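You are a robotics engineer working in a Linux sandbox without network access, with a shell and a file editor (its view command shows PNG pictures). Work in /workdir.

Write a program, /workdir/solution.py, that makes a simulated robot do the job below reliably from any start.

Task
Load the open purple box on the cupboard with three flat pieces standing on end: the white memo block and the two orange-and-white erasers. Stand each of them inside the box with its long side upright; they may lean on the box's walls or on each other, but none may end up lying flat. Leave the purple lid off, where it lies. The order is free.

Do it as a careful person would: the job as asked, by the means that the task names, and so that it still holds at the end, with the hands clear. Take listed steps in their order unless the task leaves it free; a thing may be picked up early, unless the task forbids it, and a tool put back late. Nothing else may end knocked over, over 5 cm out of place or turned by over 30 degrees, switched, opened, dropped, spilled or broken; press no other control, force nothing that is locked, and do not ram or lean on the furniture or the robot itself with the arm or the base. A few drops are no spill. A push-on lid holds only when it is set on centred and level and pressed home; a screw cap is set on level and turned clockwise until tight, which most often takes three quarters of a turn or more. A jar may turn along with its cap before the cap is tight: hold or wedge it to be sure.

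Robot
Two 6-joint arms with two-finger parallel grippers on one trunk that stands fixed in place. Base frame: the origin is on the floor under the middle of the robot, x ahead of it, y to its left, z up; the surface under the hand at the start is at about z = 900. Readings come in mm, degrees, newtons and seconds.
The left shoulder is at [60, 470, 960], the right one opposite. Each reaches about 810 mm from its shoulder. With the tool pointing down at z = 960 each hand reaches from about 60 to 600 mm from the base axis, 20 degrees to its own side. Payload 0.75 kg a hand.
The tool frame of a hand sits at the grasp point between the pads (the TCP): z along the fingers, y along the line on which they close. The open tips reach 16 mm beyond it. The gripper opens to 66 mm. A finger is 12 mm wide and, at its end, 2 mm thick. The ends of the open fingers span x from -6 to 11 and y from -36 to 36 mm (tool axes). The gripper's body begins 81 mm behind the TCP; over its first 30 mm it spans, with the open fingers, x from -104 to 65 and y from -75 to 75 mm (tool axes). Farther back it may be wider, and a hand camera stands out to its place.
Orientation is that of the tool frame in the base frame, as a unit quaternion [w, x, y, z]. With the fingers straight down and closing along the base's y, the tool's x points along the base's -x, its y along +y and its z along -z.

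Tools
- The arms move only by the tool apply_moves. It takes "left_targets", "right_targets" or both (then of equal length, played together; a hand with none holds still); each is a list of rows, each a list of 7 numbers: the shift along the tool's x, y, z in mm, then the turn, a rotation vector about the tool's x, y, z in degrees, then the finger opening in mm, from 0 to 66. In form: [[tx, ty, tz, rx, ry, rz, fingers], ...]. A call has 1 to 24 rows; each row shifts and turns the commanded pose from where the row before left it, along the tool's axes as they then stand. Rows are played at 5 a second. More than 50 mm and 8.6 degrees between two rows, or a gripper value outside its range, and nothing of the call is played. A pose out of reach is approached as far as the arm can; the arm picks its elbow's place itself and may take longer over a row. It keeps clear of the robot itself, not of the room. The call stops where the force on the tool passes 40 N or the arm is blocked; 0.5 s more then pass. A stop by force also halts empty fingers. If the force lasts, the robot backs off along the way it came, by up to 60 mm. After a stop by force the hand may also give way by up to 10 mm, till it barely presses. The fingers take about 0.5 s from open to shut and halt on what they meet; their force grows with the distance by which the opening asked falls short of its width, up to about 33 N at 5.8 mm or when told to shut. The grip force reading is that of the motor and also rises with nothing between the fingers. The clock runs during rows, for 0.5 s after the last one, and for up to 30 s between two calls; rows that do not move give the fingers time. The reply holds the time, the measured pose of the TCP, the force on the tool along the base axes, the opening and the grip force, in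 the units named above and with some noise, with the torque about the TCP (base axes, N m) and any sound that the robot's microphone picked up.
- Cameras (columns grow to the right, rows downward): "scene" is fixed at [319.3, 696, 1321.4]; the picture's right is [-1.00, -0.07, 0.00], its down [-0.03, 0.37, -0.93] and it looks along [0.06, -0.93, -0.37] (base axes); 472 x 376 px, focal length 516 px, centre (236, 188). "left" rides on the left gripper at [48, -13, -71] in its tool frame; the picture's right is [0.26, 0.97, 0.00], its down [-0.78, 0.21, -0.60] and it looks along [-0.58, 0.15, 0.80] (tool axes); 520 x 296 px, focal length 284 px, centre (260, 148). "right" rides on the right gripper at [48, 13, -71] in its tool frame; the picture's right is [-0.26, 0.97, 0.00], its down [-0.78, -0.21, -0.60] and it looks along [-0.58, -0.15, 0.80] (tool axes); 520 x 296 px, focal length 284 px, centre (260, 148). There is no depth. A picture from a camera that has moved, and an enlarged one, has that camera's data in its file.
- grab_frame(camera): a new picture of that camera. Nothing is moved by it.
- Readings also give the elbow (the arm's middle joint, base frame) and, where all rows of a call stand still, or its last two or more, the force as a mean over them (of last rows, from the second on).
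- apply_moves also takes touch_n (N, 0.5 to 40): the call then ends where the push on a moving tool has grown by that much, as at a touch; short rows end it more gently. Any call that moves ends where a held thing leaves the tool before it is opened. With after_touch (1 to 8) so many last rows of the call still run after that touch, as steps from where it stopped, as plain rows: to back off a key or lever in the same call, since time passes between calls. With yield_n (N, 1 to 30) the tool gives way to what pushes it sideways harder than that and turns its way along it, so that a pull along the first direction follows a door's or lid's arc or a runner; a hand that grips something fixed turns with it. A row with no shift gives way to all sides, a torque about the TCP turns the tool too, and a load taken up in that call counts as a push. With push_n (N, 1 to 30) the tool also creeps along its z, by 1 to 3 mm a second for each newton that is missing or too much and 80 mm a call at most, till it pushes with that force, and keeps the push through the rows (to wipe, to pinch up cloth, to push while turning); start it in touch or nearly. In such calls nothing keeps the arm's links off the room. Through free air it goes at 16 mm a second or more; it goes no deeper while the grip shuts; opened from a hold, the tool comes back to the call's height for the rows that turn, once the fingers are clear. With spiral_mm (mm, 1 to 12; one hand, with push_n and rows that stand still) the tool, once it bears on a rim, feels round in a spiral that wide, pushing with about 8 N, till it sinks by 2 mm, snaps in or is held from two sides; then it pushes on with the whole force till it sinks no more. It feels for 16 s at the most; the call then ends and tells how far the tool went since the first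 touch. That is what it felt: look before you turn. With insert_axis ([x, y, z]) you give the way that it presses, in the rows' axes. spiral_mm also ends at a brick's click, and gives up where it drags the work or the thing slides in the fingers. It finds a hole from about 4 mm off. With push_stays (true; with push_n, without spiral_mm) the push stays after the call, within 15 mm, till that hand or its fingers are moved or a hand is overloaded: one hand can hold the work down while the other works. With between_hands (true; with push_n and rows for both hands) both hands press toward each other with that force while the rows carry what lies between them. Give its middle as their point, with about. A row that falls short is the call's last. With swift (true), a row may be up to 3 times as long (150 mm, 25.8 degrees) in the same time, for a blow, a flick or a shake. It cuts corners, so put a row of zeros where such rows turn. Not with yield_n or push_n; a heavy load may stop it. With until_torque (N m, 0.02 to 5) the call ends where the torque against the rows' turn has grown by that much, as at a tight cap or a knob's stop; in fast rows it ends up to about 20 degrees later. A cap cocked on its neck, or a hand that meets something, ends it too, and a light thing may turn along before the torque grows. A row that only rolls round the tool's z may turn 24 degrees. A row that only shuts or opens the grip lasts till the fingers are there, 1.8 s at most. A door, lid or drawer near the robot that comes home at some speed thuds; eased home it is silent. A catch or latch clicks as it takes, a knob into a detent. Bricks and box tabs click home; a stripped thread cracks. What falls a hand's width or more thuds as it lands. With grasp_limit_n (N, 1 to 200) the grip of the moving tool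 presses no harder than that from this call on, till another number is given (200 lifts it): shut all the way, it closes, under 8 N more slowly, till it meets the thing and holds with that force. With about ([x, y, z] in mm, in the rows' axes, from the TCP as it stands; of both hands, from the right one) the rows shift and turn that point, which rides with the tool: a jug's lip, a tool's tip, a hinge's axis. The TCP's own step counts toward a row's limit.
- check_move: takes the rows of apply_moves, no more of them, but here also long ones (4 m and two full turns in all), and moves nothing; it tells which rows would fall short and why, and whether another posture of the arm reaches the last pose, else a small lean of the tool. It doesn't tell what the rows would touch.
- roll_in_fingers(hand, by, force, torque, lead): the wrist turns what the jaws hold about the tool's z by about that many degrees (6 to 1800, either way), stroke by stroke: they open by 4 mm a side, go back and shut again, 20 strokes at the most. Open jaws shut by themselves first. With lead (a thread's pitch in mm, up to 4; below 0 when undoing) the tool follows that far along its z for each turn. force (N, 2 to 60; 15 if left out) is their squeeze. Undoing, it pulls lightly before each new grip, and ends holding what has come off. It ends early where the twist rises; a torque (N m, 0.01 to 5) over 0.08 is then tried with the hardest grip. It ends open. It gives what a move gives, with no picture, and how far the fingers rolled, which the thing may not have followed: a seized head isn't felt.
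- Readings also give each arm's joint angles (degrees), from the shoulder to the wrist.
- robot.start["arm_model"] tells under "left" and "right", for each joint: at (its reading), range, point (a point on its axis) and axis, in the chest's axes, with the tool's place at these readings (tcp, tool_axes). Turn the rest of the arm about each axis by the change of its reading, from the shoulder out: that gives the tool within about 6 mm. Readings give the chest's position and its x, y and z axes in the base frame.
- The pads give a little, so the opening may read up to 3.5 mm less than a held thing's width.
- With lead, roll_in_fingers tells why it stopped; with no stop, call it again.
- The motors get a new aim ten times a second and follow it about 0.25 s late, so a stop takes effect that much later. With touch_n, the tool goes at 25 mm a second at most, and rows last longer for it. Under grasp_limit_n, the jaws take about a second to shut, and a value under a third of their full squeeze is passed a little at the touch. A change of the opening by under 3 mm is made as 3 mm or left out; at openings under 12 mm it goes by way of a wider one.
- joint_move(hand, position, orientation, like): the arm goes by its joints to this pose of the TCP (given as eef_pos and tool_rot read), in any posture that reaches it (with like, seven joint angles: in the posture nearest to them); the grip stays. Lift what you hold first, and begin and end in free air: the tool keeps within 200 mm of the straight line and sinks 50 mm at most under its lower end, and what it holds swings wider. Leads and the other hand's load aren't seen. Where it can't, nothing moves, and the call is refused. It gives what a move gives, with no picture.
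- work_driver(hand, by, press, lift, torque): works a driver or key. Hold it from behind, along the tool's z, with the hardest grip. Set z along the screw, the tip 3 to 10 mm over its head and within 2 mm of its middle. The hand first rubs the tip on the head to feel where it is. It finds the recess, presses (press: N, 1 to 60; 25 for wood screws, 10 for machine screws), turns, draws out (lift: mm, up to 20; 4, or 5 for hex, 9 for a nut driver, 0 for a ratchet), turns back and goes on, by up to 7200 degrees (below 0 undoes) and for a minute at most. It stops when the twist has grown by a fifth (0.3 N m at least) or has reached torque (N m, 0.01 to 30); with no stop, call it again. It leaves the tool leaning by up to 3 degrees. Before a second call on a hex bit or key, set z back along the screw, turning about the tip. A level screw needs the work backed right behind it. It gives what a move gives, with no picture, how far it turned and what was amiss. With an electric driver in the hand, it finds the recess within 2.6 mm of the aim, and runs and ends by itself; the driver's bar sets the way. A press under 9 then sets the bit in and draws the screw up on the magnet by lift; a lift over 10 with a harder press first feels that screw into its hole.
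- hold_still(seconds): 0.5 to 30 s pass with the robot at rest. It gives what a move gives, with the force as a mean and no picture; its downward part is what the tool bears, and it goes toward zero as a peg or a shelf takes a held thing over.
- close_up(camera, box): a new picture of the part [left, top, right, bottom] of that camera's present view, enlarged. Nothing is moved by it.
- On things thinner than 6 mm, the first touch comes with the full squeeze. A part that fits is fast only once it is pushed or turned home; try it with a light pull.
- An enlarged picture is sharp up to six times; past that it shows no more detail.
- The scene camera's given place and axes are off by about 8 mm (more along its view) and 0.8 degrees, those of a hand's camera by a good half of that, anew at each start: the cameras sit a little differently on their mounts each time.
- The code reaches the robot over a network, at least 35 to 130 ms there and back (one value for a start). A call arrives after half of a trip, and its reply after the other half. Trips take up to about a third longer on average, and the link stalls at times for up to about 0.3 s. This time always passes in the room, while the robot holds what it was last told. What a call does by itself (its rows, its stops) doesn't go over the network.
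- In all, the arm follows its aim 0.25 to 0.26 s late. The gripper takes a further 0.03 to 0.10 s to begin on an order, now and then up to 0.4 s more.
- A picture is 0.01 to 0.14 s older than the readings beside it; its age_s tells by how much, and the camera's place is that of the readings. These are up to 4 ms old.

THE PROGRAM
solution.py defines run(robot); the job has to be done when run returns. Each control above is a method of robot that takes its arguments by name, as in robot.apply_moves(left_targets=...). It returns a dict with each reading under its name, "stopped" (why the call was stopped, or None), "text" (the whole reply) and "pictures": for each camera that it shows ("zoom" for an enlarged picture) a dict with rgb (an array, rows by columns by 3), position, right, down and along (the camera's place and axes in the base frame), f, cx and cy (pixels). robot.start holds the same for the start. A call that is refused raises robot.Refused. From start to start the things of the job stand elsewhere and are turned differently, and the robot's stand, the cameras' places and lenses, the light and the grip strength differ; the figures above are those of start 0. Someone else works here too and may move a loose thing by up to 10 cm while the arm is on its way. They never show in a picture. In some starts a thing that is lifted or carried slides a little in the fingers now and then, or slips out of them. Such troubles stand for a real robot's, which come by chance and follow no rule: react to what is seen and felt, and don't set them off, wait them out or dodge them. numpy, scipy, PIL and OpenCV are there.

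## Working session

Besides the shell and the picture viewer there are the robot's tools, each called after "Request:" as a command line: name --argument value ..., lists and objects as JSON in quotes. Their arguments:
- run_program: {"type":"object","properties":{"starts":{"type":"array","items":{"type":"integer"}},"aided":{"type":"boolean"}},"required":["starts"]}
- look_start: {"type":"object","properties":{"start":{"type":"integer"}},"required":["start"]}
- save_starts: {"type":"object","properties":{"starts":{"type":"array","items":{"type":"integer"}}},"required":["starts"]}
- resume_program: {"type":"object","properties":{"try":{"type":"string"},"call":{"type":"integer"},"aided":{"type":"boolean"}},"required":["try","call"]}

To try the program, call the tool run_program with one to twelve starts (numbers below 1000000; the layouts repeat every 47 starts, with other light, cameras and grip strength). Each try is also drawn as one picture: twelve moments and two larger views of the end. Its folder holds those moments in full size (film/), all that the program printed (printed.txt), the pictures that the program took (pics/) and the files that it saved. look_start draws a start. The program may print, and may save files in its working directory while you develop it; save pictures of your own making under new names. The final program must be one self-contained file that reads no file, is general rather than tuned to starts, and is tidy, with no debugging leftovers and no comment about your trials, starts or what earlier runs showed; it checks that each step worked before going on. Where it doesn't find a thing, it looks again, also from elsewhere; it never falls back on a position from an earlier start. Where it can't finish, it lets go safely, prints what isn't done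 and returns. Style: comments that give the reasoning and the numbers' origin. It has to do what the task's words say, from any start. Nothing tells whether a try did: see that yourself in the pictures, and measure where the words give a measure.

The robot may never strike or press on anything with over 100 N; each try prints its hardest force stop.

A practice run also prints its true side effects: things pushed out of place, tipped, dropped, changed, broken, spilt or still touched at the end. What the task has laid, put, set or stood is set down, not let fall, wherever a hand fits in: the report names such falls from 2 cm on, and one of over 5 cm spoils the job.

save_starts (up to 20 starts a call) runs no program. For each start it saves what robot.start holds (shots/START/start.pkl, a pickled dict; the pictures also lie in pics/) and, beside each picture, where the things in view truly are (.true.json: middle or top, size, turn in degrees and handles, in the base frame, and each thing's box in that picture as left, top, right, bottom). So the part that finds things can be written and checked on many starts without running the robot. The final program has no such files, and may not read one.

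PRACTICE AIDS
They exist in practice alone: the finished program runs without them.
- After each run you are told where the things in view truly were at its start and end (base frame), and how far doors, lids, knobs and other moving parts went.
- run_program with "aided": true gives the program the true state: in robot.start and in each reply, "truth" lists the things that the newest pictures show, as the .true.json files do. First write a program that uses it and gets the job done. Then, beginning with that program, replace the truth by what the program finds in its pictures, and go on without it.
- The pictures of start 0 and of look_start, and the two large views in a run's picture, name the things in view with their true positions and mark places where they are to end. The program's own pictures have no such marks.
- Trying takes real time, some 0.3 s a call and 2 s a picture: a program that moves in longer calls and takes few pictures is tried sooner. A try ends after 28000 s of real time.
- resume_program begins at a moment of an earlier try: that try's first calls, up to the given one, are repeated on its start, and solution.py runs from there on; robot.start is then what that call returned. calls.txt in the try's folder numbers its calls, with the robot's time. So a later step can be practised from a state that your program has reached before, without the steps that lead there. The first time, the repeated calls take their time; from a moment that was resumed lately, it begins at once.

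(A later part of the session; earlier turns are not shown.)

```bash
cd /workdir; cat src/f_plan.py src/g_scout.py
```

```text
# ----------------------------------------------------------------------------------- planning

def edge_points(corners, spacing):
    """Points along the twelve edges of a solid whose eight corners are in cuboid()'s order."""
    pairs = [(i, i | bit) for i in range(8) for bit in (1, 2, 4) if not i & bit]
    return np.vstack([np.linspace(corners[i], corners[j], int(np.linalg.norm(corners[i] - corners[j]) / spacing) + 2)
                      for i, j in pairs])


# The gripper's body, the hand camera and the bracket opposite it, as boxes in the tool frame:
# from the robot's description and the scene camera's pictures.
BODY = np.vstack([edge_points(cuboid(np.subtract(high, low)) + np.add(high, low) / 2, 15) for low, high in [
    ((-40, -75, -140), (40, 75, -81)), ((-25, -64, -81), (25, 64, -50)),
    ((35, -32, -100), (65, 32, -60)), ((-108, -25, -120), (-40, 25, -96))]])
FLAT_THINGS = 15        # the body keeps above whatever lies flat on the cupboard


def distance_to(points, thing):
    """How far points are from a thing, below 0 inside it; the box counts with its walls only."""
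    own = np.abs(carry(inverse(thing.pose), points))
    beyond = own - thing.kind.size / 2
    if thing.kind is BOX:
        corner = beyond[:, :2] + BOX_CORNER
        outside = np.linalg.norm(np.maximum(corner, 0), axis=1) + np.minimum(corner.max(1), 0) - BOX_CORNER
        beyond = np.c_[np.abs(outside + BOX_WALL / 2) - BOX_WALL / 2, beyond[:, 2]]
    return np.linalg.norm(np.maximum(beyond, 0), axis=1) + np.minimum(beyond.max(1), 0)


def clearance(tools, opening, things, load=None):
    """The least room that the hand at these poses has, in mm; the body must leave 4 mm more.
    load is (kind, pose in the tool frame) of what it holds."""
    parts = [edge_points(finger(side, opening)[:8], 4) for side in (-1, 1)]
    if load:
        parts.append(carry(load[1], edge_points(cuboid(load[0].size), 4)))
    points = np.vstack([BODY, *parts])
    allowance = np.tile(np.where(np.arange(len(points)) < len(BODY), 4, 0), len(tools))
    points = np.vstack([carry(tool, points) for tool in tools])
    room = [points[allowance > 0, 2].min() - TABLE - FLAT_THINGS]
    return min(room + [(distance_to(points, thing) - allowance).min() for thing in things])


def cheapest(plans):
    return min((plan for plan in plans if plan), key=lambda plan: plan.cost, default=None)


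def way_through(*poses):
    return [poses[0]] + [way for start, end in zip(poses, poses[1:]) for way in between(start, end, 10, 10)]


def grasp_frame(kind, end, tilt):
    """The tool in the frame of a lying piece.  end (1 or -1) is the side along x that will be its
    foot; the fingers point that way and pinch the other end."""
    s, c = np.sin(tilt * DEG), np.cos(tilt * DEG)
    # The tip's edge runs from (x, z) = (-1, 16) to (8.9, 16).  Its second corner stays 1.5 mm over
    # the cupboard.  Its first reaches so far along the piece, and will be just below the box's rim
    # with an eraser, and above the erasers with the memo block.
    bite = 17 if kind is MEMO else 14
    place = (end * (bite - kind.size[0] / 2 - 16 * s - c), 0, 1.5 + 16 * c + 8.9 * s - kind.size[2] / 2)
    return tool_pose(place, 0 if end > 0 else 180, tilt)


def open_for(kind):
    return min(WIDE, kind.size[1] + 16)


def release_for(kind):
    return min(WIDE, kind.size[1] + 7)


def strain(joints):
    """A cost for postures that are hard to steer: a stretched elbow or a straight wrist."""
    return max(0, 40 - joints[2]) / 8 + max(0, 14 - abs(joints[4])) / 4


# The way to a piece on the cupboard and back: tool poses from which it is seen, just over it,
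# round it, and clear of everything with it.
Pick = namedtuple("Pick", "arm end tilt look over grasp lifted cost")


def plan_pick(arm, kind, place, end, tilt, things, margin=1):
    grasp = place @ grasp_frame(kind, end, tilt)
    over = shifted(grasp, (0, 0, kind.size[2] + 6) - 8 * grasp[:3, 2] * (1, 1, 0))
    joints = [arm.solve(tool, 5 + 7 * margin) for tool in (grasp, over)]
    if joints[0] is None or joints[1] is None:
        return None
    # The camera is underneath and sees the piece best from farther back along the fingers.
    look = arm.within_reach(shifted(grasp, (0, 0, 10) - 70 * grasp[:3, 2]))
    lifted = arm.within_reach(shifted(over, (0, 0, 100)))
    if look is None or lifted is None or np.linalg.norm((look - over)[:2, 3]) > 75:
        return None
    room = min(clearance(way_through(lifted, look, over, grasp), open_for(kind), things),
               clearance(way_through(over, lifted), kind.size[1], things, (kind, inverse(grasp) @ place)))
    if room < 1.5 + 2 * margin:
        return None
    return Pick(arm, end, tilt, look, over, grasp, lifted, strain(joints[1]) + max(0, 10 - room) / 4)


def upright(kind, end, heading, lean):
    """A piece on its foot at the origin, the face it lay on towards heading and leaning that way."""
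    rotation = rot_z(heading) @ rot_y(lean) @ rot_y(90) @ np.diag([1, -1, -1]) @ rot_z(0 if end > 0 else 180)
    return pose(rotation, (0, 0, -(kind.hull @ rotation[2]).min()))


Stand = namedtuple("Stand", "place heading cost")


def stands(kind, end, box, others):
    """Places in the box for a piece.  It stands by itself, but is safest as far ahead as there is
    room, with a wall or a neighbour right behind it."""
    floor = carry(box.pose, np.array([0, 0, BOX_FLOOR - BOX.size[2] / 2]))
    ahead = np.arange(-30, 55.)
    # An eraser topples at 7.6 degrees and the memo block at 9.8; any error had best be to the wall.
    lean = 2 if kind is MEMO else 4
    found = []
    for skew in range(0, 360, 5):
        heading = wrapped(bearing(box.pose[:, 0]) + skew)
        if abs(heading) > 95:
            continue
        place, axes = upright(kind, end, heading, lean), rot_z(heading)
        points = carry(place, edge_points(cuboid(kind.size), 8))
        for aside in ((-12, -6, 0, 6, 12) if kind is MEMO else (-22, -18, -9, 0, 9, 18, 22)):
            shifts = floor + axes[:, 1] * aside + axes[:, 0] * ahead[:, None]
            moved = (points + shifts[:, None]).reshape(-1, 3)
            room = np.min([distance_to(moved, thing) for thing in [box] + others], 0).reshape(len(ahead), -1).min(1)
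            inside = np.abs(carry(inverse(box.pose), shifts)[:, :2]).max(1) < BOX.size[0] / 2
            free = inside & (room > 3.5)
            # Square to a wall is best; an eraser keeps to one side to leave room for the other.
            cost = abs(wrapped(skew, 90)) / 25 + abs(abs(aside) - (0 if kind is MEMO else 18)) / 6
            for last in np.flatnonzero(free[:-1] & ~free[1:]):
                for at in itertools.takewhile(lambda at: free[at], range(last, -1, -8)):
                    found.append(Stand(shifted(place, shifts[at]), heading, cost - ahead[at] / 15 + (at < last)))
    return found


# The way into the box: tool poses from which it is seen, with the piece's foot over the rim,
# with the piece set down, and drawn back from it.
Put = namedtuple("Put", "arm stand ready entry down back cost")


def plan_put(arm, kind, hold, stand, things, margin=1):
    down, bend = stand.place @ inverse(hold), 5 + 7 * margin
    joints = arm.solve(down, bend)
    if joints is None:
        return None
    forward = rot_z(stand.heading)[:, 0]
    rise = np.array([0, 0, BOX.size[2] - BOX_FLOOR + 10])
    back = shifted(down, (0, 0, 8) - 55 * down[:3, 2])
    # Coming down at a slant keeps the piece off the far wall and asks less reach of the arm.
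    for setback in (12, 24, 36, 48):
        entry = shifted(down, rise - setback * forward)
        ready = arm.within_reach(shifted(down, rise + (0, 0, 20) - 75 * forward))
        way = way_through(entry, down)
        if ready is None or any(arm.solve(tool, bend) is None for tool in (back, *way_through(ready, entry), *way)):
            continue
        if clearance(way_through(ready, entry) + way, kind.size[1], things, (kind, hold)) < 1 + 1.5 * margin:
            return None
        room = clearance(way_through(down, back), release_for(kind), things)
        if room < 1 + 1.5 * margin:
            return None
        return Put(arm, stand, ready, entry, down, back, stand.cost + strain(joints) + max(0, 9 - room) / 2)
    return None


def best_put(arm, kind, hold, options, things):
    """The cheapest way into the box; those that promise most are checked first."""
    ranked, tool = [], inverse(hold)
    for stand in options:
        joints = arm.solve(stand.place @ tool, 12)
        if joints is not None:
            ranked.append((stand.cost + strain(joints), stand))
    best = None
    for least, stand in sorted(ranked, key=lambda entry: entry[0])[:80]:
        if best and best.cost < least + .3:
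            break
        best = cheapest([best, plan_put(arm, kind, hold, stand, things)])
    return best


Draw = namedtuple("Draw", "arm opening look over behind finish clear place cost")


def plan_draw(arm, piece, side, tilt, spread, distance, things, chart):
    """The fingertips hook behind one of the four sides of a piece and draw it along the cupboard.
    They are spread over that share of the side; the wider, the less the piece can turn."""
    size = piece.kind.size
    frame = piece.pose @ pose(rot_z(90 * side))
    forward, depth, opening = frame[:3, 0], size[side % 2], spread * size[1 - side % 2]
    # The tips pass 3 mm over the wood.  The fingers' undersides, which taper by 11 degrees, meet
    # the piece's upper edge.
    s, c = np.sin(tilt * DEG), np.cos(tilt * DEG)
    overhang = (size[2] - 3) * np.tan((tilt + 11) * DEG)
    touching = frame @ tool_pose((depth / 2 + overhang - 16 * s + 8.9 * c, 0, 3 + 16 * c + 8.9 * s - size[2] / 2), 0, tilt)
    behind, finish = shifted(touching, 5 * forward), shifted(touching, -distance * forward)
    over, clear = shifted(behind, (0, 0, size[2] + 5)), shifted(finish, 5 * forward + (0, 0, 60))
    joints = [arm.solve(tool, 10) for tool in (over, behind, finish, clear)]
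    if any(entry is None for entry in joints):
        return None
    look = arm.within_reach(shifted(behind, (0, 0, 20) - depth * forward - 70 * behind[:3, 2]))
    place = shifted(piece.pose, -distance * forward)
    tips = carry(behind, np.vstack([finger(hand, opening)[:4] for hand in (-1, 1)]))
    if look is None or not chart.is_bare(np.vstack([tips, *(carry(each, cuboid(size + 12)) for each in (piece.pose, place))])):
        return None
    room = min(clearance(way_through(look, over, behind, finish, clear), opening, things),
               clearance(way_through(touching, finish), opening, things, (piece.kind, inverse(touching) @ piece.pose)))
    if room < 3:
        return None
    cost = strain(joints[0]) + max(0, 10 - room) / 4 + distance / 60 + tilt / 20 - 2 * spread
    return Draw(arm, opening, look, over, behind, finish, clear, place, cost)


class Options:
    """Ways to bring one piece into the box, or nearer to that, as things now are."""

    def __init__(self, arms, piece, box, things):
        self.arms, self.piece, self.kind, self.things = arms, piece, piece.kind, things
        standing = [thing for thing in things if thing.standing]
        places = functools.cache(lambda end: stands(self.kind, end, box, standing))
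        self.put = functools.cache(lambda arm, end, tilt: best_put(
            arm, self.kind, inverse(grasp_frame(self.kind, end, tilt)), places(end), [box] + standing))

    def pick(self, place, arm, end, tilt):
        pick = plan_pick(arm, self.kind, place, end, tilt, self.things)
        return pick and pick._replace(cost=pick.cost + 3 * self.piece.failed.count((arm, end)))

    def any_picks(self, place):
        """All grasps at place, the easiest first."""
        picks = [self.pick(place, *grasp) for grasp in itertools.product(self.arms, (1, -1), range(0, 50, 5))]
        return sorted(filter(None, picks), key=lambda pick: pick.cost + abs(pick.tilt - 20) / 20)

    def direct(self, place):
        """The best grasp at place with which the same arm can stand the piece in the box."""
        picks = [self.pick(place, *grasp) for grasp in itertools.product(self.arms, (1, -1), range(20, 50, 5))]
        pairs = [(pick, self.put(pick.arm, pick.end, pick.tilt)) for pick in picks if pick]
        # A middling tilt leaves leeway both ways, should the piece slide in the fingers.
        return cheapest(pick._replace(cost=pick.cost + put.cost + abs(pick.tilt - 33) / 10) for pick, put in pairs if put)

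    def relay(self, chart):
        """A grasp, and a bare place to lay the piece from which there is a direct way; or None."""
        picks = self.any_picks(self.piece.pose)
        onward = [(grasp, self.put(*grasp)) for grasp in itertools.product(self.arms, (1, -1), (25, 30, 35, 40))]
        onward = sorted(((put.cost + abs(grasp[2] - 33) / 10, grasp) for grasp, put in onward if put), key=lambda entry: entry[0])
        if not picks or not onward:
            return None
        spots = np.array(list(itertools.product(*(np.arange(low, high, 30) for low, high in AREA.T))))
        efforts = np.linalg.norm(spots - self.piece.pose[:2, 3], axis=1) / 200
        best, least = None, np.inf
        for index, yaw in itertools.product(np.argsort(efforts), range(0, 360, 20)):
            if efforts[index] + picks[0].cost + onward[0][0] >= least:
                break
            place = lying(self.kind, *spots[index], yaw)
            if not chart.is_bare(carry(place, cuboid(self.kind.size + 36))):
                continue
            lays = ((pick, self.pick(place, pick.arm, pick.end, pick.tilt)) for pick in picks[:8])
            pick, lay = next((pair for pair in lays if pair[1]), (None, None))
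            for cost, grasp in onward if lay else []:
                cost += efforts[index] + pick.cost + lay.cost
                again = cost < least and self.pick(place, *grasp)
                if again and cost + again.cost < least:
                    best, least = (pick, place), cost + again.cost
        return best

    def draw(self, chart):
        """The best way to draw the piece to where it can be grasped, or None."""
        plans, stuck = [], not self.any_picks(self.piece.pose)
        for side, distance in itertools.product(range(4), range(40, 130, 20)):
            plan = cheapest(plan_draw(arm, self.piece, side, tilt, spread, distance, self.things, chart)
                            for arm, tilt, spread in itertools.product(self.arms, (10, 20, 30, 35, 40, 45), (.7, .35)))
            onward = plan and self.direct(plan.place)
            if onward:
                plans.append(plan._replace(cost=plan.cost + onward.cost))
            elif plan and stuck and self.any_picks(plan.place):
                plans.append(plan._replace(cost=plan.cost + self.any_picks(plan.place)[0].cost + 6))
        return cheapest(plans)


# ------------------------------------------------------------------ getting about and looking

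# Hand poses over the cupboard as (x, y towards the arm's own side, tilt): the usual ones, and more.
OVERLOOKS = [(450, 210, 55), (450, 60, 55), (420, 60, 30), (420, 210, 30)]
MORE_OVERLOOKS = [(480, 0, 62), (480, 140, 62), (450, 280, 45), (380, 280, 25), (380, 140, 20), (380, 0, 20)]
HIGH = TABLE + 265      # the fingertips pass over the books, which are 235 mm tall


def level_spread(picture, across, height, tilt, yaw):
    """Covariance, in the camera's axes, of a pose known to so many mm and degrees in the room's."""
    axes = both_blocks(picture.camera[:3, :3].T)
    return axes @ np.diag([across, across, height, tilt, tilt, yaw]) ** 2 @ axes.T


def convincing(fit, match, shown):
    return fit is not None and fit.match > match and fit.shown > shown


def best_fit(fits):
    return max(fits, key=lambda fit: fit.match if fit else 0)


# A piece in the fingers: its pose in the tool frame, which end is its foot, and where it lay.
Load = namedtuple("Load", "arm piece hold end origin")


class Scout:
    """Moves the hands through free air, and keeps track of where things are."""

    def __init__(self, robot):
        self.arms = [Arm(robot, "left"), Arm(robot, "right")]
        self.survey = Survey(self.arms)
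        self.box, self.pieces, self.load = None, [], None

    def things(self, but=None):
        """The box and the pieces that are at rest."""
        held = self.load and self.load.piece
        return [thing for thing in [self.box] + self.pieces if thing not in (None, but, held)]

    def standing(self):
        return [piece for piece in self.pieces if piece.standing]

    def load_of(self, arm):
        return self.load if self.load and self.load.arm is arm else None

    # getting about

    def travel(self, arm, target):
        """Swings to target, by way of higher poses where the direct swing would come too low."""
        if target is None or arm.solve(target) is None:
            raise Trouble(f"a pose is out of the {arm.name} arm's reach")
        load = self.load_of(arm)
        held = load and (load.piece.kind, load.hold)
        lowest = carry(load.hold, load.piece.kind.hull) if load else np.array([[0, 0, 20]])

        def clear(start, end):
            tools = [arm.tool(joints) for joints in np.linspace(start, end, 16)]
            return (min(carry(tool, lowest)[:, 2].min() for tool in tools) > TABLE + 30
                    and clearance(tools, arm.opening, self.things(), held) > 15)

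        def raised(tool, height):
            high = arm.within_reach(shifted(tool, (0, 0, TABLE + height - tool[2, 3])))
            return tool if high is None or tool[2, 3] > TABLE + height - 5 else high

        here = arm.tool()
        for height in (0, 160, 220):
            first, last = raised(here, height), raised(target, height)
            if clear(arm.joints if first is here else arm.solve(first), arm.solve(last)):
                break
        if first is not here:
            arm.move(first, 30)
        (arm.swing if load else arm.jump)(arm.solve(last))
        if last is not target:
            arm.move(target, 30)

    def park(self, arm):
        """Before its own shoulder, high up and out of the other arm's way."""
        self.travel(arm, tool_pose((270, 380 * arm.side, HIGH), -20 * arm.side, 0))

    def bring(self, arm, target):
        """Takes one arm to work, after the other has made room."""
        for other in self.arms:
            if other is not arm and other.tool()[1, 3] * other.side < 340:
                self.park(other)
        self.travel(arm, target)

    def nearest_first(self):
        """The arms, beginning with the one that is out over the cupboard."""
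        return sorted(self.arms, key=lambda arm: arm.tool()[1, 3] * arm.side)

    def overlook(self, arm, x, y, tilt):
        """High over the cupboard, with the camera on top of the hand and looking down."""
        self.bring(arm, arm.within_reach(tool_pose((x, y * arm.side, HIGH), 0, tilt, 180)))

    def aimed(self, arm, target, aside, tilt, roll):
        """The nearest pose that shows target between the fingertips, the hand pointing aside from
        the line from the shoulder; None if it is out of reach."""
        frame = tool_pose((0, 0, 0), bearing(target - arm.shoulder) + aside, tilt, roll)
        camera = frame @ arm.mount
        for distance in range(210, 420, 15):
            tool = shifted(frame, target - carry(camera, np.array([0, -.1, 1]) * distance))
            if tool[2, 3] > TABLE + 125 and arm.solve(tool, 20) is not None and clearance([tool], WIDE, self.things()) > 20:
                return tool
        return None

    # looking

    def view(self, arm, subject=None, whole=None, around=None):
        """A picture in which what is known to be in front of the subject is marked as hiding it."""
        picture, load = arm.picture(whole, around), self.load_of(arm)
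        arm.hide_fingers(picture)
        if load and load.piece is subject:
            return picture
        if load:
            picture.hide(carry(inverse(arm.mount) @ load.hold, load.piece.kind.hull), 5)
        eye = inverse(picture.camera)
        for thing in self.things(subject) if arm.calibrated and subject else []:
            corners = carry(eye @ thing.pose, thing.kind.hull)
            nearer = np.linalg.norm((eye @ thing.pose)[:3, 3]) < np.linalg.norm((eye @ subject.pose)[:3, 3])
            if corners[:, 2].min() < 10:
                continue
            if thing is self.box and (nearer or subject.standing):
                picture.hide(corners, window=corners[thing.kind.hull[:, 2] > 0])
            elif thing.standing and (nearer or subject is self.box):
                picture.hide(corners, 5)
        return picture

    def enlarged(self, arm, subject, whole, seen):
        return self.view(arm, subject, whole, whole.project(carry(seen, subject.kind.hull)))

    def measure(self, arm, whole, thing, guess, shown):
        """Fits a thing that rests on the cupboard near guess, in the whole view and then in an
        enlarged one, and takes it in.  At least the share shown of its outline must be in view."""
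        height, tilt = (3, 1.5) if arm.calibrated else (15, 4)
        kind, spread = thing.kind, level_spread(whole, 20, height, tilt, 10)
        rough = fit_thing(whole, kind, inverse(whole.camera) @ guess, spread, 8)
        if not convincing(rough, .4, shown):
            return False
        close = self.enlarged(arm, thing, whole, rough.seen)
        # The box is 2 mm from square, which only an enlarged picture of most of it can tell.
        fit = best_fit(fit_thing(close, kind, rough.seen @ pose(rot_z(quarter)), spread, 3)
                       for quarter in ((0, 90) if kind is BOX and rough.shown > .6 else (0,)))
        if not convincing(fit, .65 if arm.calibrated else .8, shown):
            return False
        place, before = close.camera @ fit.seen, thing.pose
        rise, slant = place[2, 3] - TABLE - kind.size[2] / 2, np.arccos(min(1, place[2, 2])) / DEG
        # Seen from above, the lid has the box's outline, but it lies 50 mm lower.
        if abs(rise) < (7 if arm.calibrated else 25) and slant < (6 if arm.calibrated else 10):
            self.survey.add(arm, close, thing, fit)
        elif kind is not BOX and fit.match > .8 and -3 < rise < 25 and slant < 25:
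            thing.pose, thing.spot = place, None          # it rests on something flat
        else:
            return False
        if thing is self.box:
            skew = bearing(thing.pose[:, 0]) - bearing(before[:, 0])
            change = thing.pose @ pose(rot_z(wrapped(skew, 90) - skew)) @ inverse(before)
            for piece in self.standing():
                piece.pose = change @ piece.pose
        return True

    def look(self, arm, thing, shown=.45):
        """Looks for a thing where it was, and else as far round there as someone may have moved it."""
        whole = self.view(arm, thing)
        if arm.calibrated and self.measure(arm, whole, thing, thing.pose, shown):
            return True
        place = thing.pose[:2, 3]
        return any(not self.known(thing.kind, guess, but=thing) and self.measure(arm, whole, thing, guess, max(shown, .45))
                   for guess in search(whole, thing.kind, place - 130, place + 130))

    def known(self, kind, place, but=None):
        """Whether another thing of this name is known to be there."""
        return any(thing.kind.name == kind.name and np.linalg.norm((thing.pose - place)[:2, 3]) < 20
                   for thing in self.things(but))

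    def missing(self, kind):
        count = sum(thing.kind.name == kind.name for thing in [self.box] + self.pieces if thing)
        return count < (2 if kind.name == ERASER.name else 1)

    def discover(self, arm, kinds):
        """Takes in the things of these kinds that the camera shows and that are still missing."""
        picture = self.view(arm)
        for kind in filter(self.missing, kinds):
            for guess in search(picture, kind, *AREA):
                thing = Thing(kind, guess)
                if self.missing(kind) and not self.known(kind, guess) and self.measure(arm, picture, thing, guess, .7):
                    if kind is BOX:
                        self.box = thing
                    else:
                        self.pieces.append(thing)

    def sweep(self, kinds):
        """Looks over the cupboard, from more and more places, until none of kinds is missing."""
        for views in (OVERLOOKS, MORE_OVERLOOKS):
            for arm, view in itertools.product(self.nearest_first(), views):
                if any(map(self.missing, kinds)):
                    self.overlook(arm, *view)
                    self.discover(arm, kinds)
        return not any(map(self.missing, kinds))

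    def chart(self):
        pictures = []
        for arm, view in itertools.product(self.nearest_first(), OVERLOOKS):
            self.overlook(arm, *view)
            picture = self.view(arm)
            for thing in self.things():
                picture.hide(carry(inverse(picture.camera) @ thing.pose, thing.kind.hull), 3)
            pictures.append(picture)
        return Chart(pictures)

    # calibrating

    def find_mount(self, arm):
        """The fingertips must show against something bright, so one picture is not trusted alone."""
        mounts = []
        for view in ((400, 90, 35), (400, 10, 30), (450, 150, 25), (360, 50, 35), (480, 60, 30)):
            self.overlook(arm, *view)
            mount = fit_mount(arm.picture(), arm.reported_mount, arm.width)
            if mount is not None and any(np.abs(difference(mount, other)).max() < .7 for other in mounts):
                arm.mount = mount
                return
            mounts += [] if mount is None else [mount]
        raise Trouble(f"the {arm.name} camera does not show its fingertips")

    def calibrate(self, arm):
        """Looks at the box from postures (aside, tilt, roll) like those of the work to come."""
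        good = 0
        for posture in [(20, 50, 180), (-25, 55, 180), (-45, 35, 180), (45, 35, 180), (0, 5, 0), (45, 10, 0),
                        (-45, 10, 0), (15, 65, 180), (-20, 20, 0), (25, 25, 0), (-12, 40, 180)]:
            tool = self.aimed(arm, self.box.pose[:3, 3], *posture)
            if tool is not None and good < 6:
                self.bring(arm, tool)
                good += self.look(arm, self.box)
        if good < 3:
            raise Trouble(f"the {arm.name} camera does not make out the box")
        arm.calibrated = True
```

```bash
cd /workdir; cat src/h_job.py; cat build.sh lg.sh dev/wrapper.py dev/wrap.py dev/extra.py
```

```text
# ----------------------------------------------------------------------------------- handling

GRIP = 28       # N; firm, since the pieces are pinched far from their middle
PINCH = np.array([4, 0, 12])      # the middle of the pinched patch, in the tool frame


def moved_by(kind, before, after):
    """How far any corner of a thing has gone between two poses."""
    corners = cuboid(kind.size)
    return np.linalg.norm(carry(after, corners) - carry(before, corners), axis=1).max()


class Job(Scout):

    def look_again(self, arm, piece):
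        """From close by; a piece that is gone from there is forgotten, so that it is searched for."""
        before = piece.pose
        if not self.look(arm, piece, shown=.3):
            self.pieces.remove(piece)
            raise Trouble(f"the {piece.kind.name} is no longer where it was")
        if np.linalg.norm((piece.pose - before)[:2, 3]) > 12:
            raise Trouble(f"the {piece.kind.name} has been moved")

    def check_hold(self):
        """Feels that the piece is still there, and measures how it sits in the fingers.
        Returns whether the picture showed that clearly."""
        arm, piece, hold = self.load[:3]
        kind = piece.kind
        if abs(arm.width - kind.size[1]) > 4:
            raise Trouble(f"the {kind.name} is not in the fingers")
        # Between the pads it can slide along x and z, and turn about y.
        axes = both_blocks(arm.mount[:3, :3].T)
        spread = axes @ np.diag([4, 1, 4, 1, 8, 1]) ** 2 @ axes.T
        whole = self.view(arm, piece)
        close = self.enlarged(arm, piece, whole, inverse(arm.mount) @ hold)
        for angle in (0, 10, -10, 20, -20, 30, -30):
            guess = inverse(arm.mount) @ pose(rot_y(angle), PINCH - rot_y(angle) @ PINCH) @ hold
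            rough = fit_thing(whole, kind, guess, spread, 4)
            fit = rough and fit_thing(close, kind, rough.seen, spread, 2)
            if convincing(fit, .75, .3):
                self.load = self.load._replace(hold=arm.mount @ fit.seen)
                return True
        return False

    def pick(self, piece, plan):
        """Takes the piece up, aiming afresh from each picture on the way to it."""
        arm, kind = plan.arm, piece.kind
        self.bring(arm, plan.look)
        arm.grip(open_for(kind))
        for stage in ("over", "grasp"):
            self.look_again(arm, piece)
            piece.failed.append((arm, plan.end))
            plan = plan_pick(arm, kind, piece.pose, plan.end, plan.tilt, self.things(piece), margin=0)
            if plan is None:
                raise Trouble(f"the {kind.name} can't be taken as planned")
            arm.move(getattr(plan, stage), 8)
            if arm.settle(getattr(plan, stage), 1) > 4:
                raise Trouble(f"the fingers do not get round the {kind.name}")
            piece.failed.pop()
        arm.grip(0, grasp_limit_n=GRIP)
        self.load, piece.spot = Load(arm, piece, inverse(arm.tool()) @ piece.pose, plan.end, piece.pose), None
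        self.check_hold()
        arm.move(plan.over, 8)
        arm.move(plan.lifted, 20)
        self.check_hold()

    def lower(self, arm, start, down):
        """From start to down, with a halt 6 mm short of it to correct the aim."""
        way = difference(start, down)
        near = nudged(down, way * 6 / way[2])
        arm.move(near, 8)
        arm.settle(near, 1)
        arm.move(down, 3)
        for _ in range(2):
            if arm.tool()[2, 3] - down[2, 3] > 1.5:
                arm.move(shifted(down, (0, 0, -1)), 3)

    def let_go(self, opening):
        arm, piece, hold = self.load[:3]
        piece.pose, self.load = arm.tool() @ hold, None
        arm.grip(opening)

    def lay(self, place):
        """Lays the held piece flat on the cupboard."""
        arm, piece = self.load[:2]
        self.travel(arm, arm.within_reach(shifted(place @ inverse(self.load.hold), (0, 0, 100))))
        self.check_hold()
        down = place @ inverse(self.load.hold)
        over = shifted(down, (0, 0, 25))
        arm.move(over)
        self.lower(arm, over, down)
        self.let_go(open_for(piece.kind))
        arm.move(over, 8)
        self.rise(arm)

    def draw(self, piece, plan):
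        """Slides a piece along the cupboard with the fingertips."""
        arm, before = plan.arm, piece.pose
        self.bring(arm, plan.look)
        self.look_again(arm, piece)
        arm.grip(plan.opening)
        shift = (piece.pose - before)[:3, 3]
        for tool in (plan.over, plan.behind):
            arm.move(shifted(tool, shift), 8)
            if arm.settle(shifted(tool, shift), 1) > 4:
                raise Trouble(f"the fingers do not get behind the {piece.kind.name}")
        piece.pose, piece.spot = shifted(plan.place, shift), None
        for tool in between(plan.behind, plan.finish, 20, 90):
            arm.move(shifted(tool, shift), 5)
        arm.move(shifted(arm.tool(), (plan.clear - plan.finish)[:3, 3]), 8)
        arm.grip(WIDE)
        self.travel(arm, plan.look if arm.solve(plan.look) is None else arm.within_reach(shifted(plan.look, (plan.place - before)[:3, 3])))
        self.look_again(arm, piece)

    def aim_into_box(self):
        """Brings the held piece over the box, until neither has shifted since the way in was planned."""
        arm, piece, _, end, _ = self.load
        kind = piece.kind

        def planned():
            plan = best_put(arm, kind, self.load.hold, stands(kind, end, self.box, self.standing()), self.things())
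            if plan is None:
                raise Trouble(f"there is no way into the box with the {kind.name} as it is held")
            return plan

        def updated(plan):
            """The plan for the same place in the box after a new look, or None if that won't do."""
            before = self.box.pose
            held, seen = self.check_hold(), self.look(arm, self.box, shown=.15)
            shift = (self.box.pose - before)[:3, 3]
            skew = wrapped(bearing(self.box.pose[:, 0]) - bearing(before[:, 0]), 90)
            if np.linalg.norm(shift) > 10 or abs(skew) > 4:
                return None, False
            stand = plan.stand._replace(place=shifted(plan.stand.place, shift))
            return plan_put(arm, kind, self.load.hold, stand, self.things(), margin=0), held and seen

        for _ in range(4):
            plan = planned()
            self.travel(arm, plan.ready)
            plan, _ = updated(plan)
            if plan:
                arm.move(plan.entry)
                plan, sure = updated(plan)
                if plan and sure:
                    return plan
        self.box = None
        raise Trouble("the box is not where it was")

    def put(self):
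        """Stands the held piece in the box."""
        arm, piece = self.load[:2]
        plan = self.aim_into_box()
        arm.move(plan.entry, 8)
        arm.settle(plan.entry, 2)
        self.lower(arm, plan.entry, plan.down)
        self.let_go(release_for(piece.kind))
        piece.standing = True
        arm.move(plan.back, 8)
        arm.move(plan.ready, 20)
        arm.grip(WIDE)
        self.look(arm, self.box, shown=.25)
        if not self.seen_standing(arm, piece):
            self.inspect([piece])

    def seen_standing(self, arm, piece):
        """Whether the picture shows the piece upright in the box, near where it was left."""
        kind, whole = piece.kind, self.view(arm, piece)
        spread = level_spread(whole, 5, 2, 8, 8)
        rough = fit_thing(whole, kind, inverse(whole.camera) @ piece.pose, spread, 6)
        if not convincing(rough, .3, .35):
            return False
        close = self.enlarged(arm, piece, whole, rough.seen)
        fit = fit_thing(close, kind, rough.seen, spread, 2)
        if not convincing(fit, .55, .35):
            return False
        place = close.camera @ fit.seen
        if abs(place[2, 0]) < np.cos(25 * DEG) or np.linalg.norm((place - piece.pose)[:3, 3]) > 15:
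            return False
        piece.pose = place
        return True

    def inspect(self, pieces):
        """Looks into the box from several sides until each of pieces has been seen standing."""
        unseen = list(pieces)
        for arm, posture in itertools.product(self.nearest_first(), [(0, 35, 180), (40, 35, 180), (-40, 35, 180),
                                                                     (0, 50, 180), (0, 20, 180)]):
            tool = self.aimed(arm, self.box.pose[:3, 3], *posture)
            if tool is not None and unseen:
                self.bring(arm, tool)
                if self.look(arm, self.box, shown=.25):
                    unseen = [piece for piece in unseen if not self.seen_standing(arm, piece)]
        for piece in unseen:
            self.pieces.remove(piece)
        if unseen:
            raise Trouble(f"the {unseen[0].kind.name} is not seen standing in the box")

    def rise(self, arm):
        """Straight up, as far as the arm can, till the hand is clear of everything low."""
        here = arm.tool()
        high = arm.within_reach(shifted(here, (0, 0, TABLE + 150 - here[2, 3])))
        if high is not None and here[2, 3] < TABLE + 140:
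            arm.move(high, 15)

    def recover(self):
        """After a trouble: what is still held goes back to where it lay, and the hands go up."""
        if self.load:
            arm, piece = self.load[:2]
            arm.rest()
            if abs(arm.width - piece.kind.size[1]) > 4:
                self.pieces.remove(piece)
                self.load = None
                if arm.tool()[2, 3] < TABLE + 40:
                    arm.grip(open_for(piece.kind))
            else:
                self.rise(arm)
                self.lay(self.load.origin)
        for arm in self.arms:
            self.rise(arm)
            if arm.opening < WIDE:
                arm.grip(WIDE)

    def advance(self, waiting):
        """Takes one piece a step further: into the box if an arm can do that with one grasp."""
        chart = None
        # The erasers go first, to the far side, where the memo block before them fences them in.
        for group in ([piece for piece in waiting if piece.kind is not MEMO], [piece for piece in waiting if piece.kind is MEMO]):
            options = [Options(self.arms, piece, self.box, self.things(piece)) for piece in group]
            direct = [(each.direct(each.piece.pose), each.piece) for each in options]
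            direct = [entry for entry in direct if entry[0]]
            if direct:
                plan, piece = min(direct, key=lambda entry: entry[0].cost)
                self.pick(piece, plan)
                return self.put()
            for each in options:
                chart = chart or self.chart()
                chart.clear_under(each.piece)
                relay = each.relay(chart)
                if relay:
                    self.pick(each.piece, relay[0])
                    return self.lay(relay[1])
                plan = each.draw(chart)
                if plan:
                    return self.draw(each.piece, plan)
        raise Trouble(f"neither arm can get at the {waiting[0].kind.name}")

    def prepare(self):
        for arm in self.arms:
            # Straight up first: the hand may start among tall things.
            here = arm.tool()
            arm.move(arm.within_reach(shifted(here, (min(0, 290 - here[0, 3]), 0, max(0, HIGH - here[2, 3])))), 30)
        for arm in self.arms:
            self.park(arm)
        for arm in self.arms:
            self.find_mount(arm)

    def step(self):
        """Does the next thing that is needed; returns whether the job is done."""
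        if not self.sweep([BOX]):
            raise Trouble("the box is nowhere to be seen")
        for arm in self.nearest_first():
            if not arm.calibrated:
                self.calibrate(arm)
        complete = self.sweep([MEMO, ERASER, ERASER_ON_EDGE])
        waiting = [piece for piece in self.pieces if not piece.standing]
        if waiting:
            self.advance(waiting)
            return False
        if not complete:
            raise Trouble("a piece is nowhere to be seen")
        self.inspect(self.pieces)
        return True

    def do(self):
        self.prepare()
        troubles = 0
        for _ in range(24):
            try:
                if self.step():
                    print("All three pieces stand in the box.")
                    break
            except Trouble as trouble:
                print("Trouble:", trouble)
                troubles += 1
                self.recover()
                if troubles > 5:
                    break
        for arm in self.arms:
            self.park(arm)


def run(robot):
    Job(robot).do()
#!/bin/sh
cd /workdir && cat src/[a-z]_*.py > dev/main.py
#!/bin/sh
# high-level lines of the logs
for r in "$@"; do for d in /workdir/runs/$r; do echo "== $(basename $d)"; grep -E '^\[[0-9]+ [0-9]+\] [^ ]|^[A-Za-z]' $d/log.txt | grep -vE '\] (mount|calibrated) ' | cut -c1-${W:-190}; done; done
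import sys; sys.path.insert(0,'/workdir/dev')
from wrap import run
"dev wrapper: runs main with logging"
import sys,pickle,time,traceback,numpy as np
sys.path.insert(0,'/workdir/dev')
import main as m, dbg, cv2
LOG=open('log.txt','w'); state={'t':0,'truth':None,'n':0,'calls':0}; PICS=[]; FITS=[]; SENDS=[]
def log(*a): print('[%d %.0f]'%(state['calls'],state['t']),*a,file=LOG,flush=True)
r1=lambda v:np.round(v,1)
def P(M): return '%s yaw %.1f tilt %.1f'%(r1(M[:3,3]),m.bearing(M[:,0]),np.degrees(np.arccos(np.clip(M[2,2],-1,1))))
class Proxy:
    def __init__(s,r): s.r=r; s.start=r.start; s.Refused=r.Refused
    def __getattr__(s,n):
        f=getattr(s.r,n)
        def g(**k):
            x=f(**k); state['calls']+=1; state['t']=x.get('time_s',state['t']); state['reply']=x
            if x.get('truth'): state['truth']=x['truth']
            if x.get('stopped'): log('STOP',x['text'][:600])
            if n in('apply_moves','joint_move'):
                ex=[l for l in x['text'].split('\n') if l and 'joints allow' not in l and not l.startswith(('left_','right_','time_s','chest'))]
                if ex and ex!=state.get('ex'): log('  text',' | '.join(ex)[:300]); state['ex']=ex
            for p in (x.get('pictures') or {}).values(): state['shot']=p
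            return x
        return g
def hook(obj,name,after=None,before=None):
    f=getattr(obj,name)
    def g(*a,**k):
        if before: before(*a,**k)
        t=time.process_time()
        try: r=f(*a,**k)
        except m.Trouble as e:
            if not getattr(e,'told',0): log('TROUBLE in',name,e); e.told=1
            raise
        state['dt']=time.process_time()-t
        if after: after(r,*a,**k)
        return r
    setattr(obj,name,g)
def tr():
    T=state['truth']; T=T.get('things',T) if isinstance(T,dict) else T
    return ' '.join('%s%s t%s;'%(t['name'][:1],str([int(v) for v in t['centre']]).replace(' ',''),t.get('tilt')) for t in T or [] if t['name'] in('eraser','memo block') and 'centre' in t)
def onpic(p,arm,*a,**k):
    p.id=len(PICS); p.call=state['calls']
    for q in PICS[-6:-4]:
        if 'pic' in q: q['hidden']=q.pop('pic').hidden>.5
    PICS.append(dict(shot=state['shot'],arm=arm.name,cast=p.cast,joints=p.joints,camera=p.camera,mount=arm.mount,width=arm.width,truth=state['truth'],call=state['calls'],pic=p))
def onfit(f,p,kind,guess,spread,slack):
    FITS.append(dict(id=p.id,kind=kind.name,guess=guess,spread=spread,slack=slack,fit=f and tuple(f)))
def install():
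    hook(m.Arm,'picture',onpic); hook(m,'fit_thing',onfit)
    hook(m.Arm,'settle',lambda r,a,t,*x,**k: log('  settle',a.name,'%.1f'%r,r1(m.difference(a.tool(),t))))
    hook(m.Arm,'move',lambda r,a,t,*x,**k: log('  move',a.name,r1(t[:3,3]),'err',r1(m.difference(a.tool(),t)),'q',np.round(a.joints),'F',state['reply'][a.name+'_ft_force']))
    hook(m.Arm,'swing',lambda r,a,q: log('  swing',a.name,r1(a.tool()[:3,3]),'q',np.round(a.joints),'dq',r1(a.joints-q)))
    hook(m.Arm,'jump',lambda r,a,q: log('  jump',a.name,r1(a.tool()[:3,3]),'q',np.round(a.joints),'dq',r1(a.joints-q)))
    hook(m.Arm,'grip',lambda r,a,o,**k: log('  grip',a.name,o,a.width,state['reply'][a.name+'_finger_force']))
    def b(s,a,p,t,f): state['c0']=s.cost; state['p0']=t.pose
    hook(m.Survey,'add',lambda r,s,a,p,t,f: log(' seen#%d'%p.id,a.name,t.kind.name,'%.2f/%.2f'%(f.match,f.shown),'spot',t.spot,'dc %.1f'%(s.cost-state['c0']),P(t.pose),'d',r1(m.difference(t.pose,state['p0'])[:3])),b)
    hook(m.Job,'look',lambda r,j,a,t,**k: r or log('LOOK FAILED #%d'%(len(PICS)-1),t.kind.name))
    hook(m.Job,'calibrate',lambda r,j,a: log('calibrated',a.name,r1(a.errors)))
    hook(m.Job,'find_mount',lambda r,j,a: log('mount',a.name,r1(m.difference(a.mount,a.reported_mount))))
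    hook(m.Job,'pick',None,lambda j,p,pl,*x: log('PICK',p.kind.name,pl.arm.name,pl.end,pl.tilt,'cost %.1f'%pl.cost))
    def sb(a,c,**k): state['s0']=(a.joints.copy(),a.command.copy())
    hook(m.Arm,'send',lambda r,a,c,**k: SENDS.append((state['calls'],a.name,*state['s0'],np.array(c),a.joints.copy(),a.lag_errors.copy())),sb)
    import extra; extra.install(m,hook,log,state,PICS,FITS,tr,P)
def run(robot,fn=None):
    install()
    try: (fn or m.run)(Proxy(robot))
    except Exception: log(traceback.format_exc()); traceback.print_exc(limit=-2,file=sys.stdout)
    for p in PICS:
        if 'pic' in p: p['hidden']=p.pop('pic').hidden>.5
    pickle.dump(dict(pics=PICS,fits=FITS,sends=SENDS,start=dict(robot.start)),open('log.pkl','wb'))
    print('done t',state['t'],'calls',state['calls'])
import numpy as np
def install(m,hook,log,state,PICS,FITS,tr,P):
    r1=lambda v:np.round(v,1)
    def chb(j): state['h0']=j.load.hold
    def ch(ok,j):
        a,p,h=j.load[:3]; d=m.difference(h,state['h0']); f=FITS[-1]['fit']
        big=m.moved_by(p.kind,h,state['h0'])>2.5
        log(('' if big or not ok else ' ')+'hold#%d'%(len(PICS)-1),ok,f and '%.2f/%.2f'%f[2:4],r1(d),'at',P(a.tool()@h),'w',a.width,tr())
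    hook(m.Job,'check_hold',ch,chb)
    hook(m.Job,'seen_standing',lambda r,j,a,p: log((' ' if r else '')+'standing#%d'%(len(PICS)-1),r,p.kind.name[:4],FITS[-1]['fit'] and '%.2f/%.2f'%FITS[-1]['fit'][2:4],r1(p.pose[:3,3]),'lean %.0f'%np.degrees(np.arccos(abs(p.pose[2,0])))))
    hook(m.Job,'put',lambda r,j: log('PUT done',tr()))
    hook(m.Job,'let_go',None,lambda j,o: log('let go',P(j.load.arm.tool()@j.load.hold),'q',np.round(j.load.arm.joints[[2,4]])))
    hook(m.Job,'lay',None,lambda j,pl: log('LAY',P(pl)))
    hook(m.Job,'draw',lambda r,j,p,pl: log('drawn',P(p.pose)),lambda j,p,pl: log('DRAW',P(p.pose),'->',r1(pl.place[:2,3]),'open %.0f'%pl.opening))
    hook(m.Job,'recover',None,lambda j: log('RECOVER',tr()))
    import cv2
    hook(m.Job,'chart',lambda r,j: cv2.imwrite('chart%d.png'%state['calls'],r.bare*255))
```

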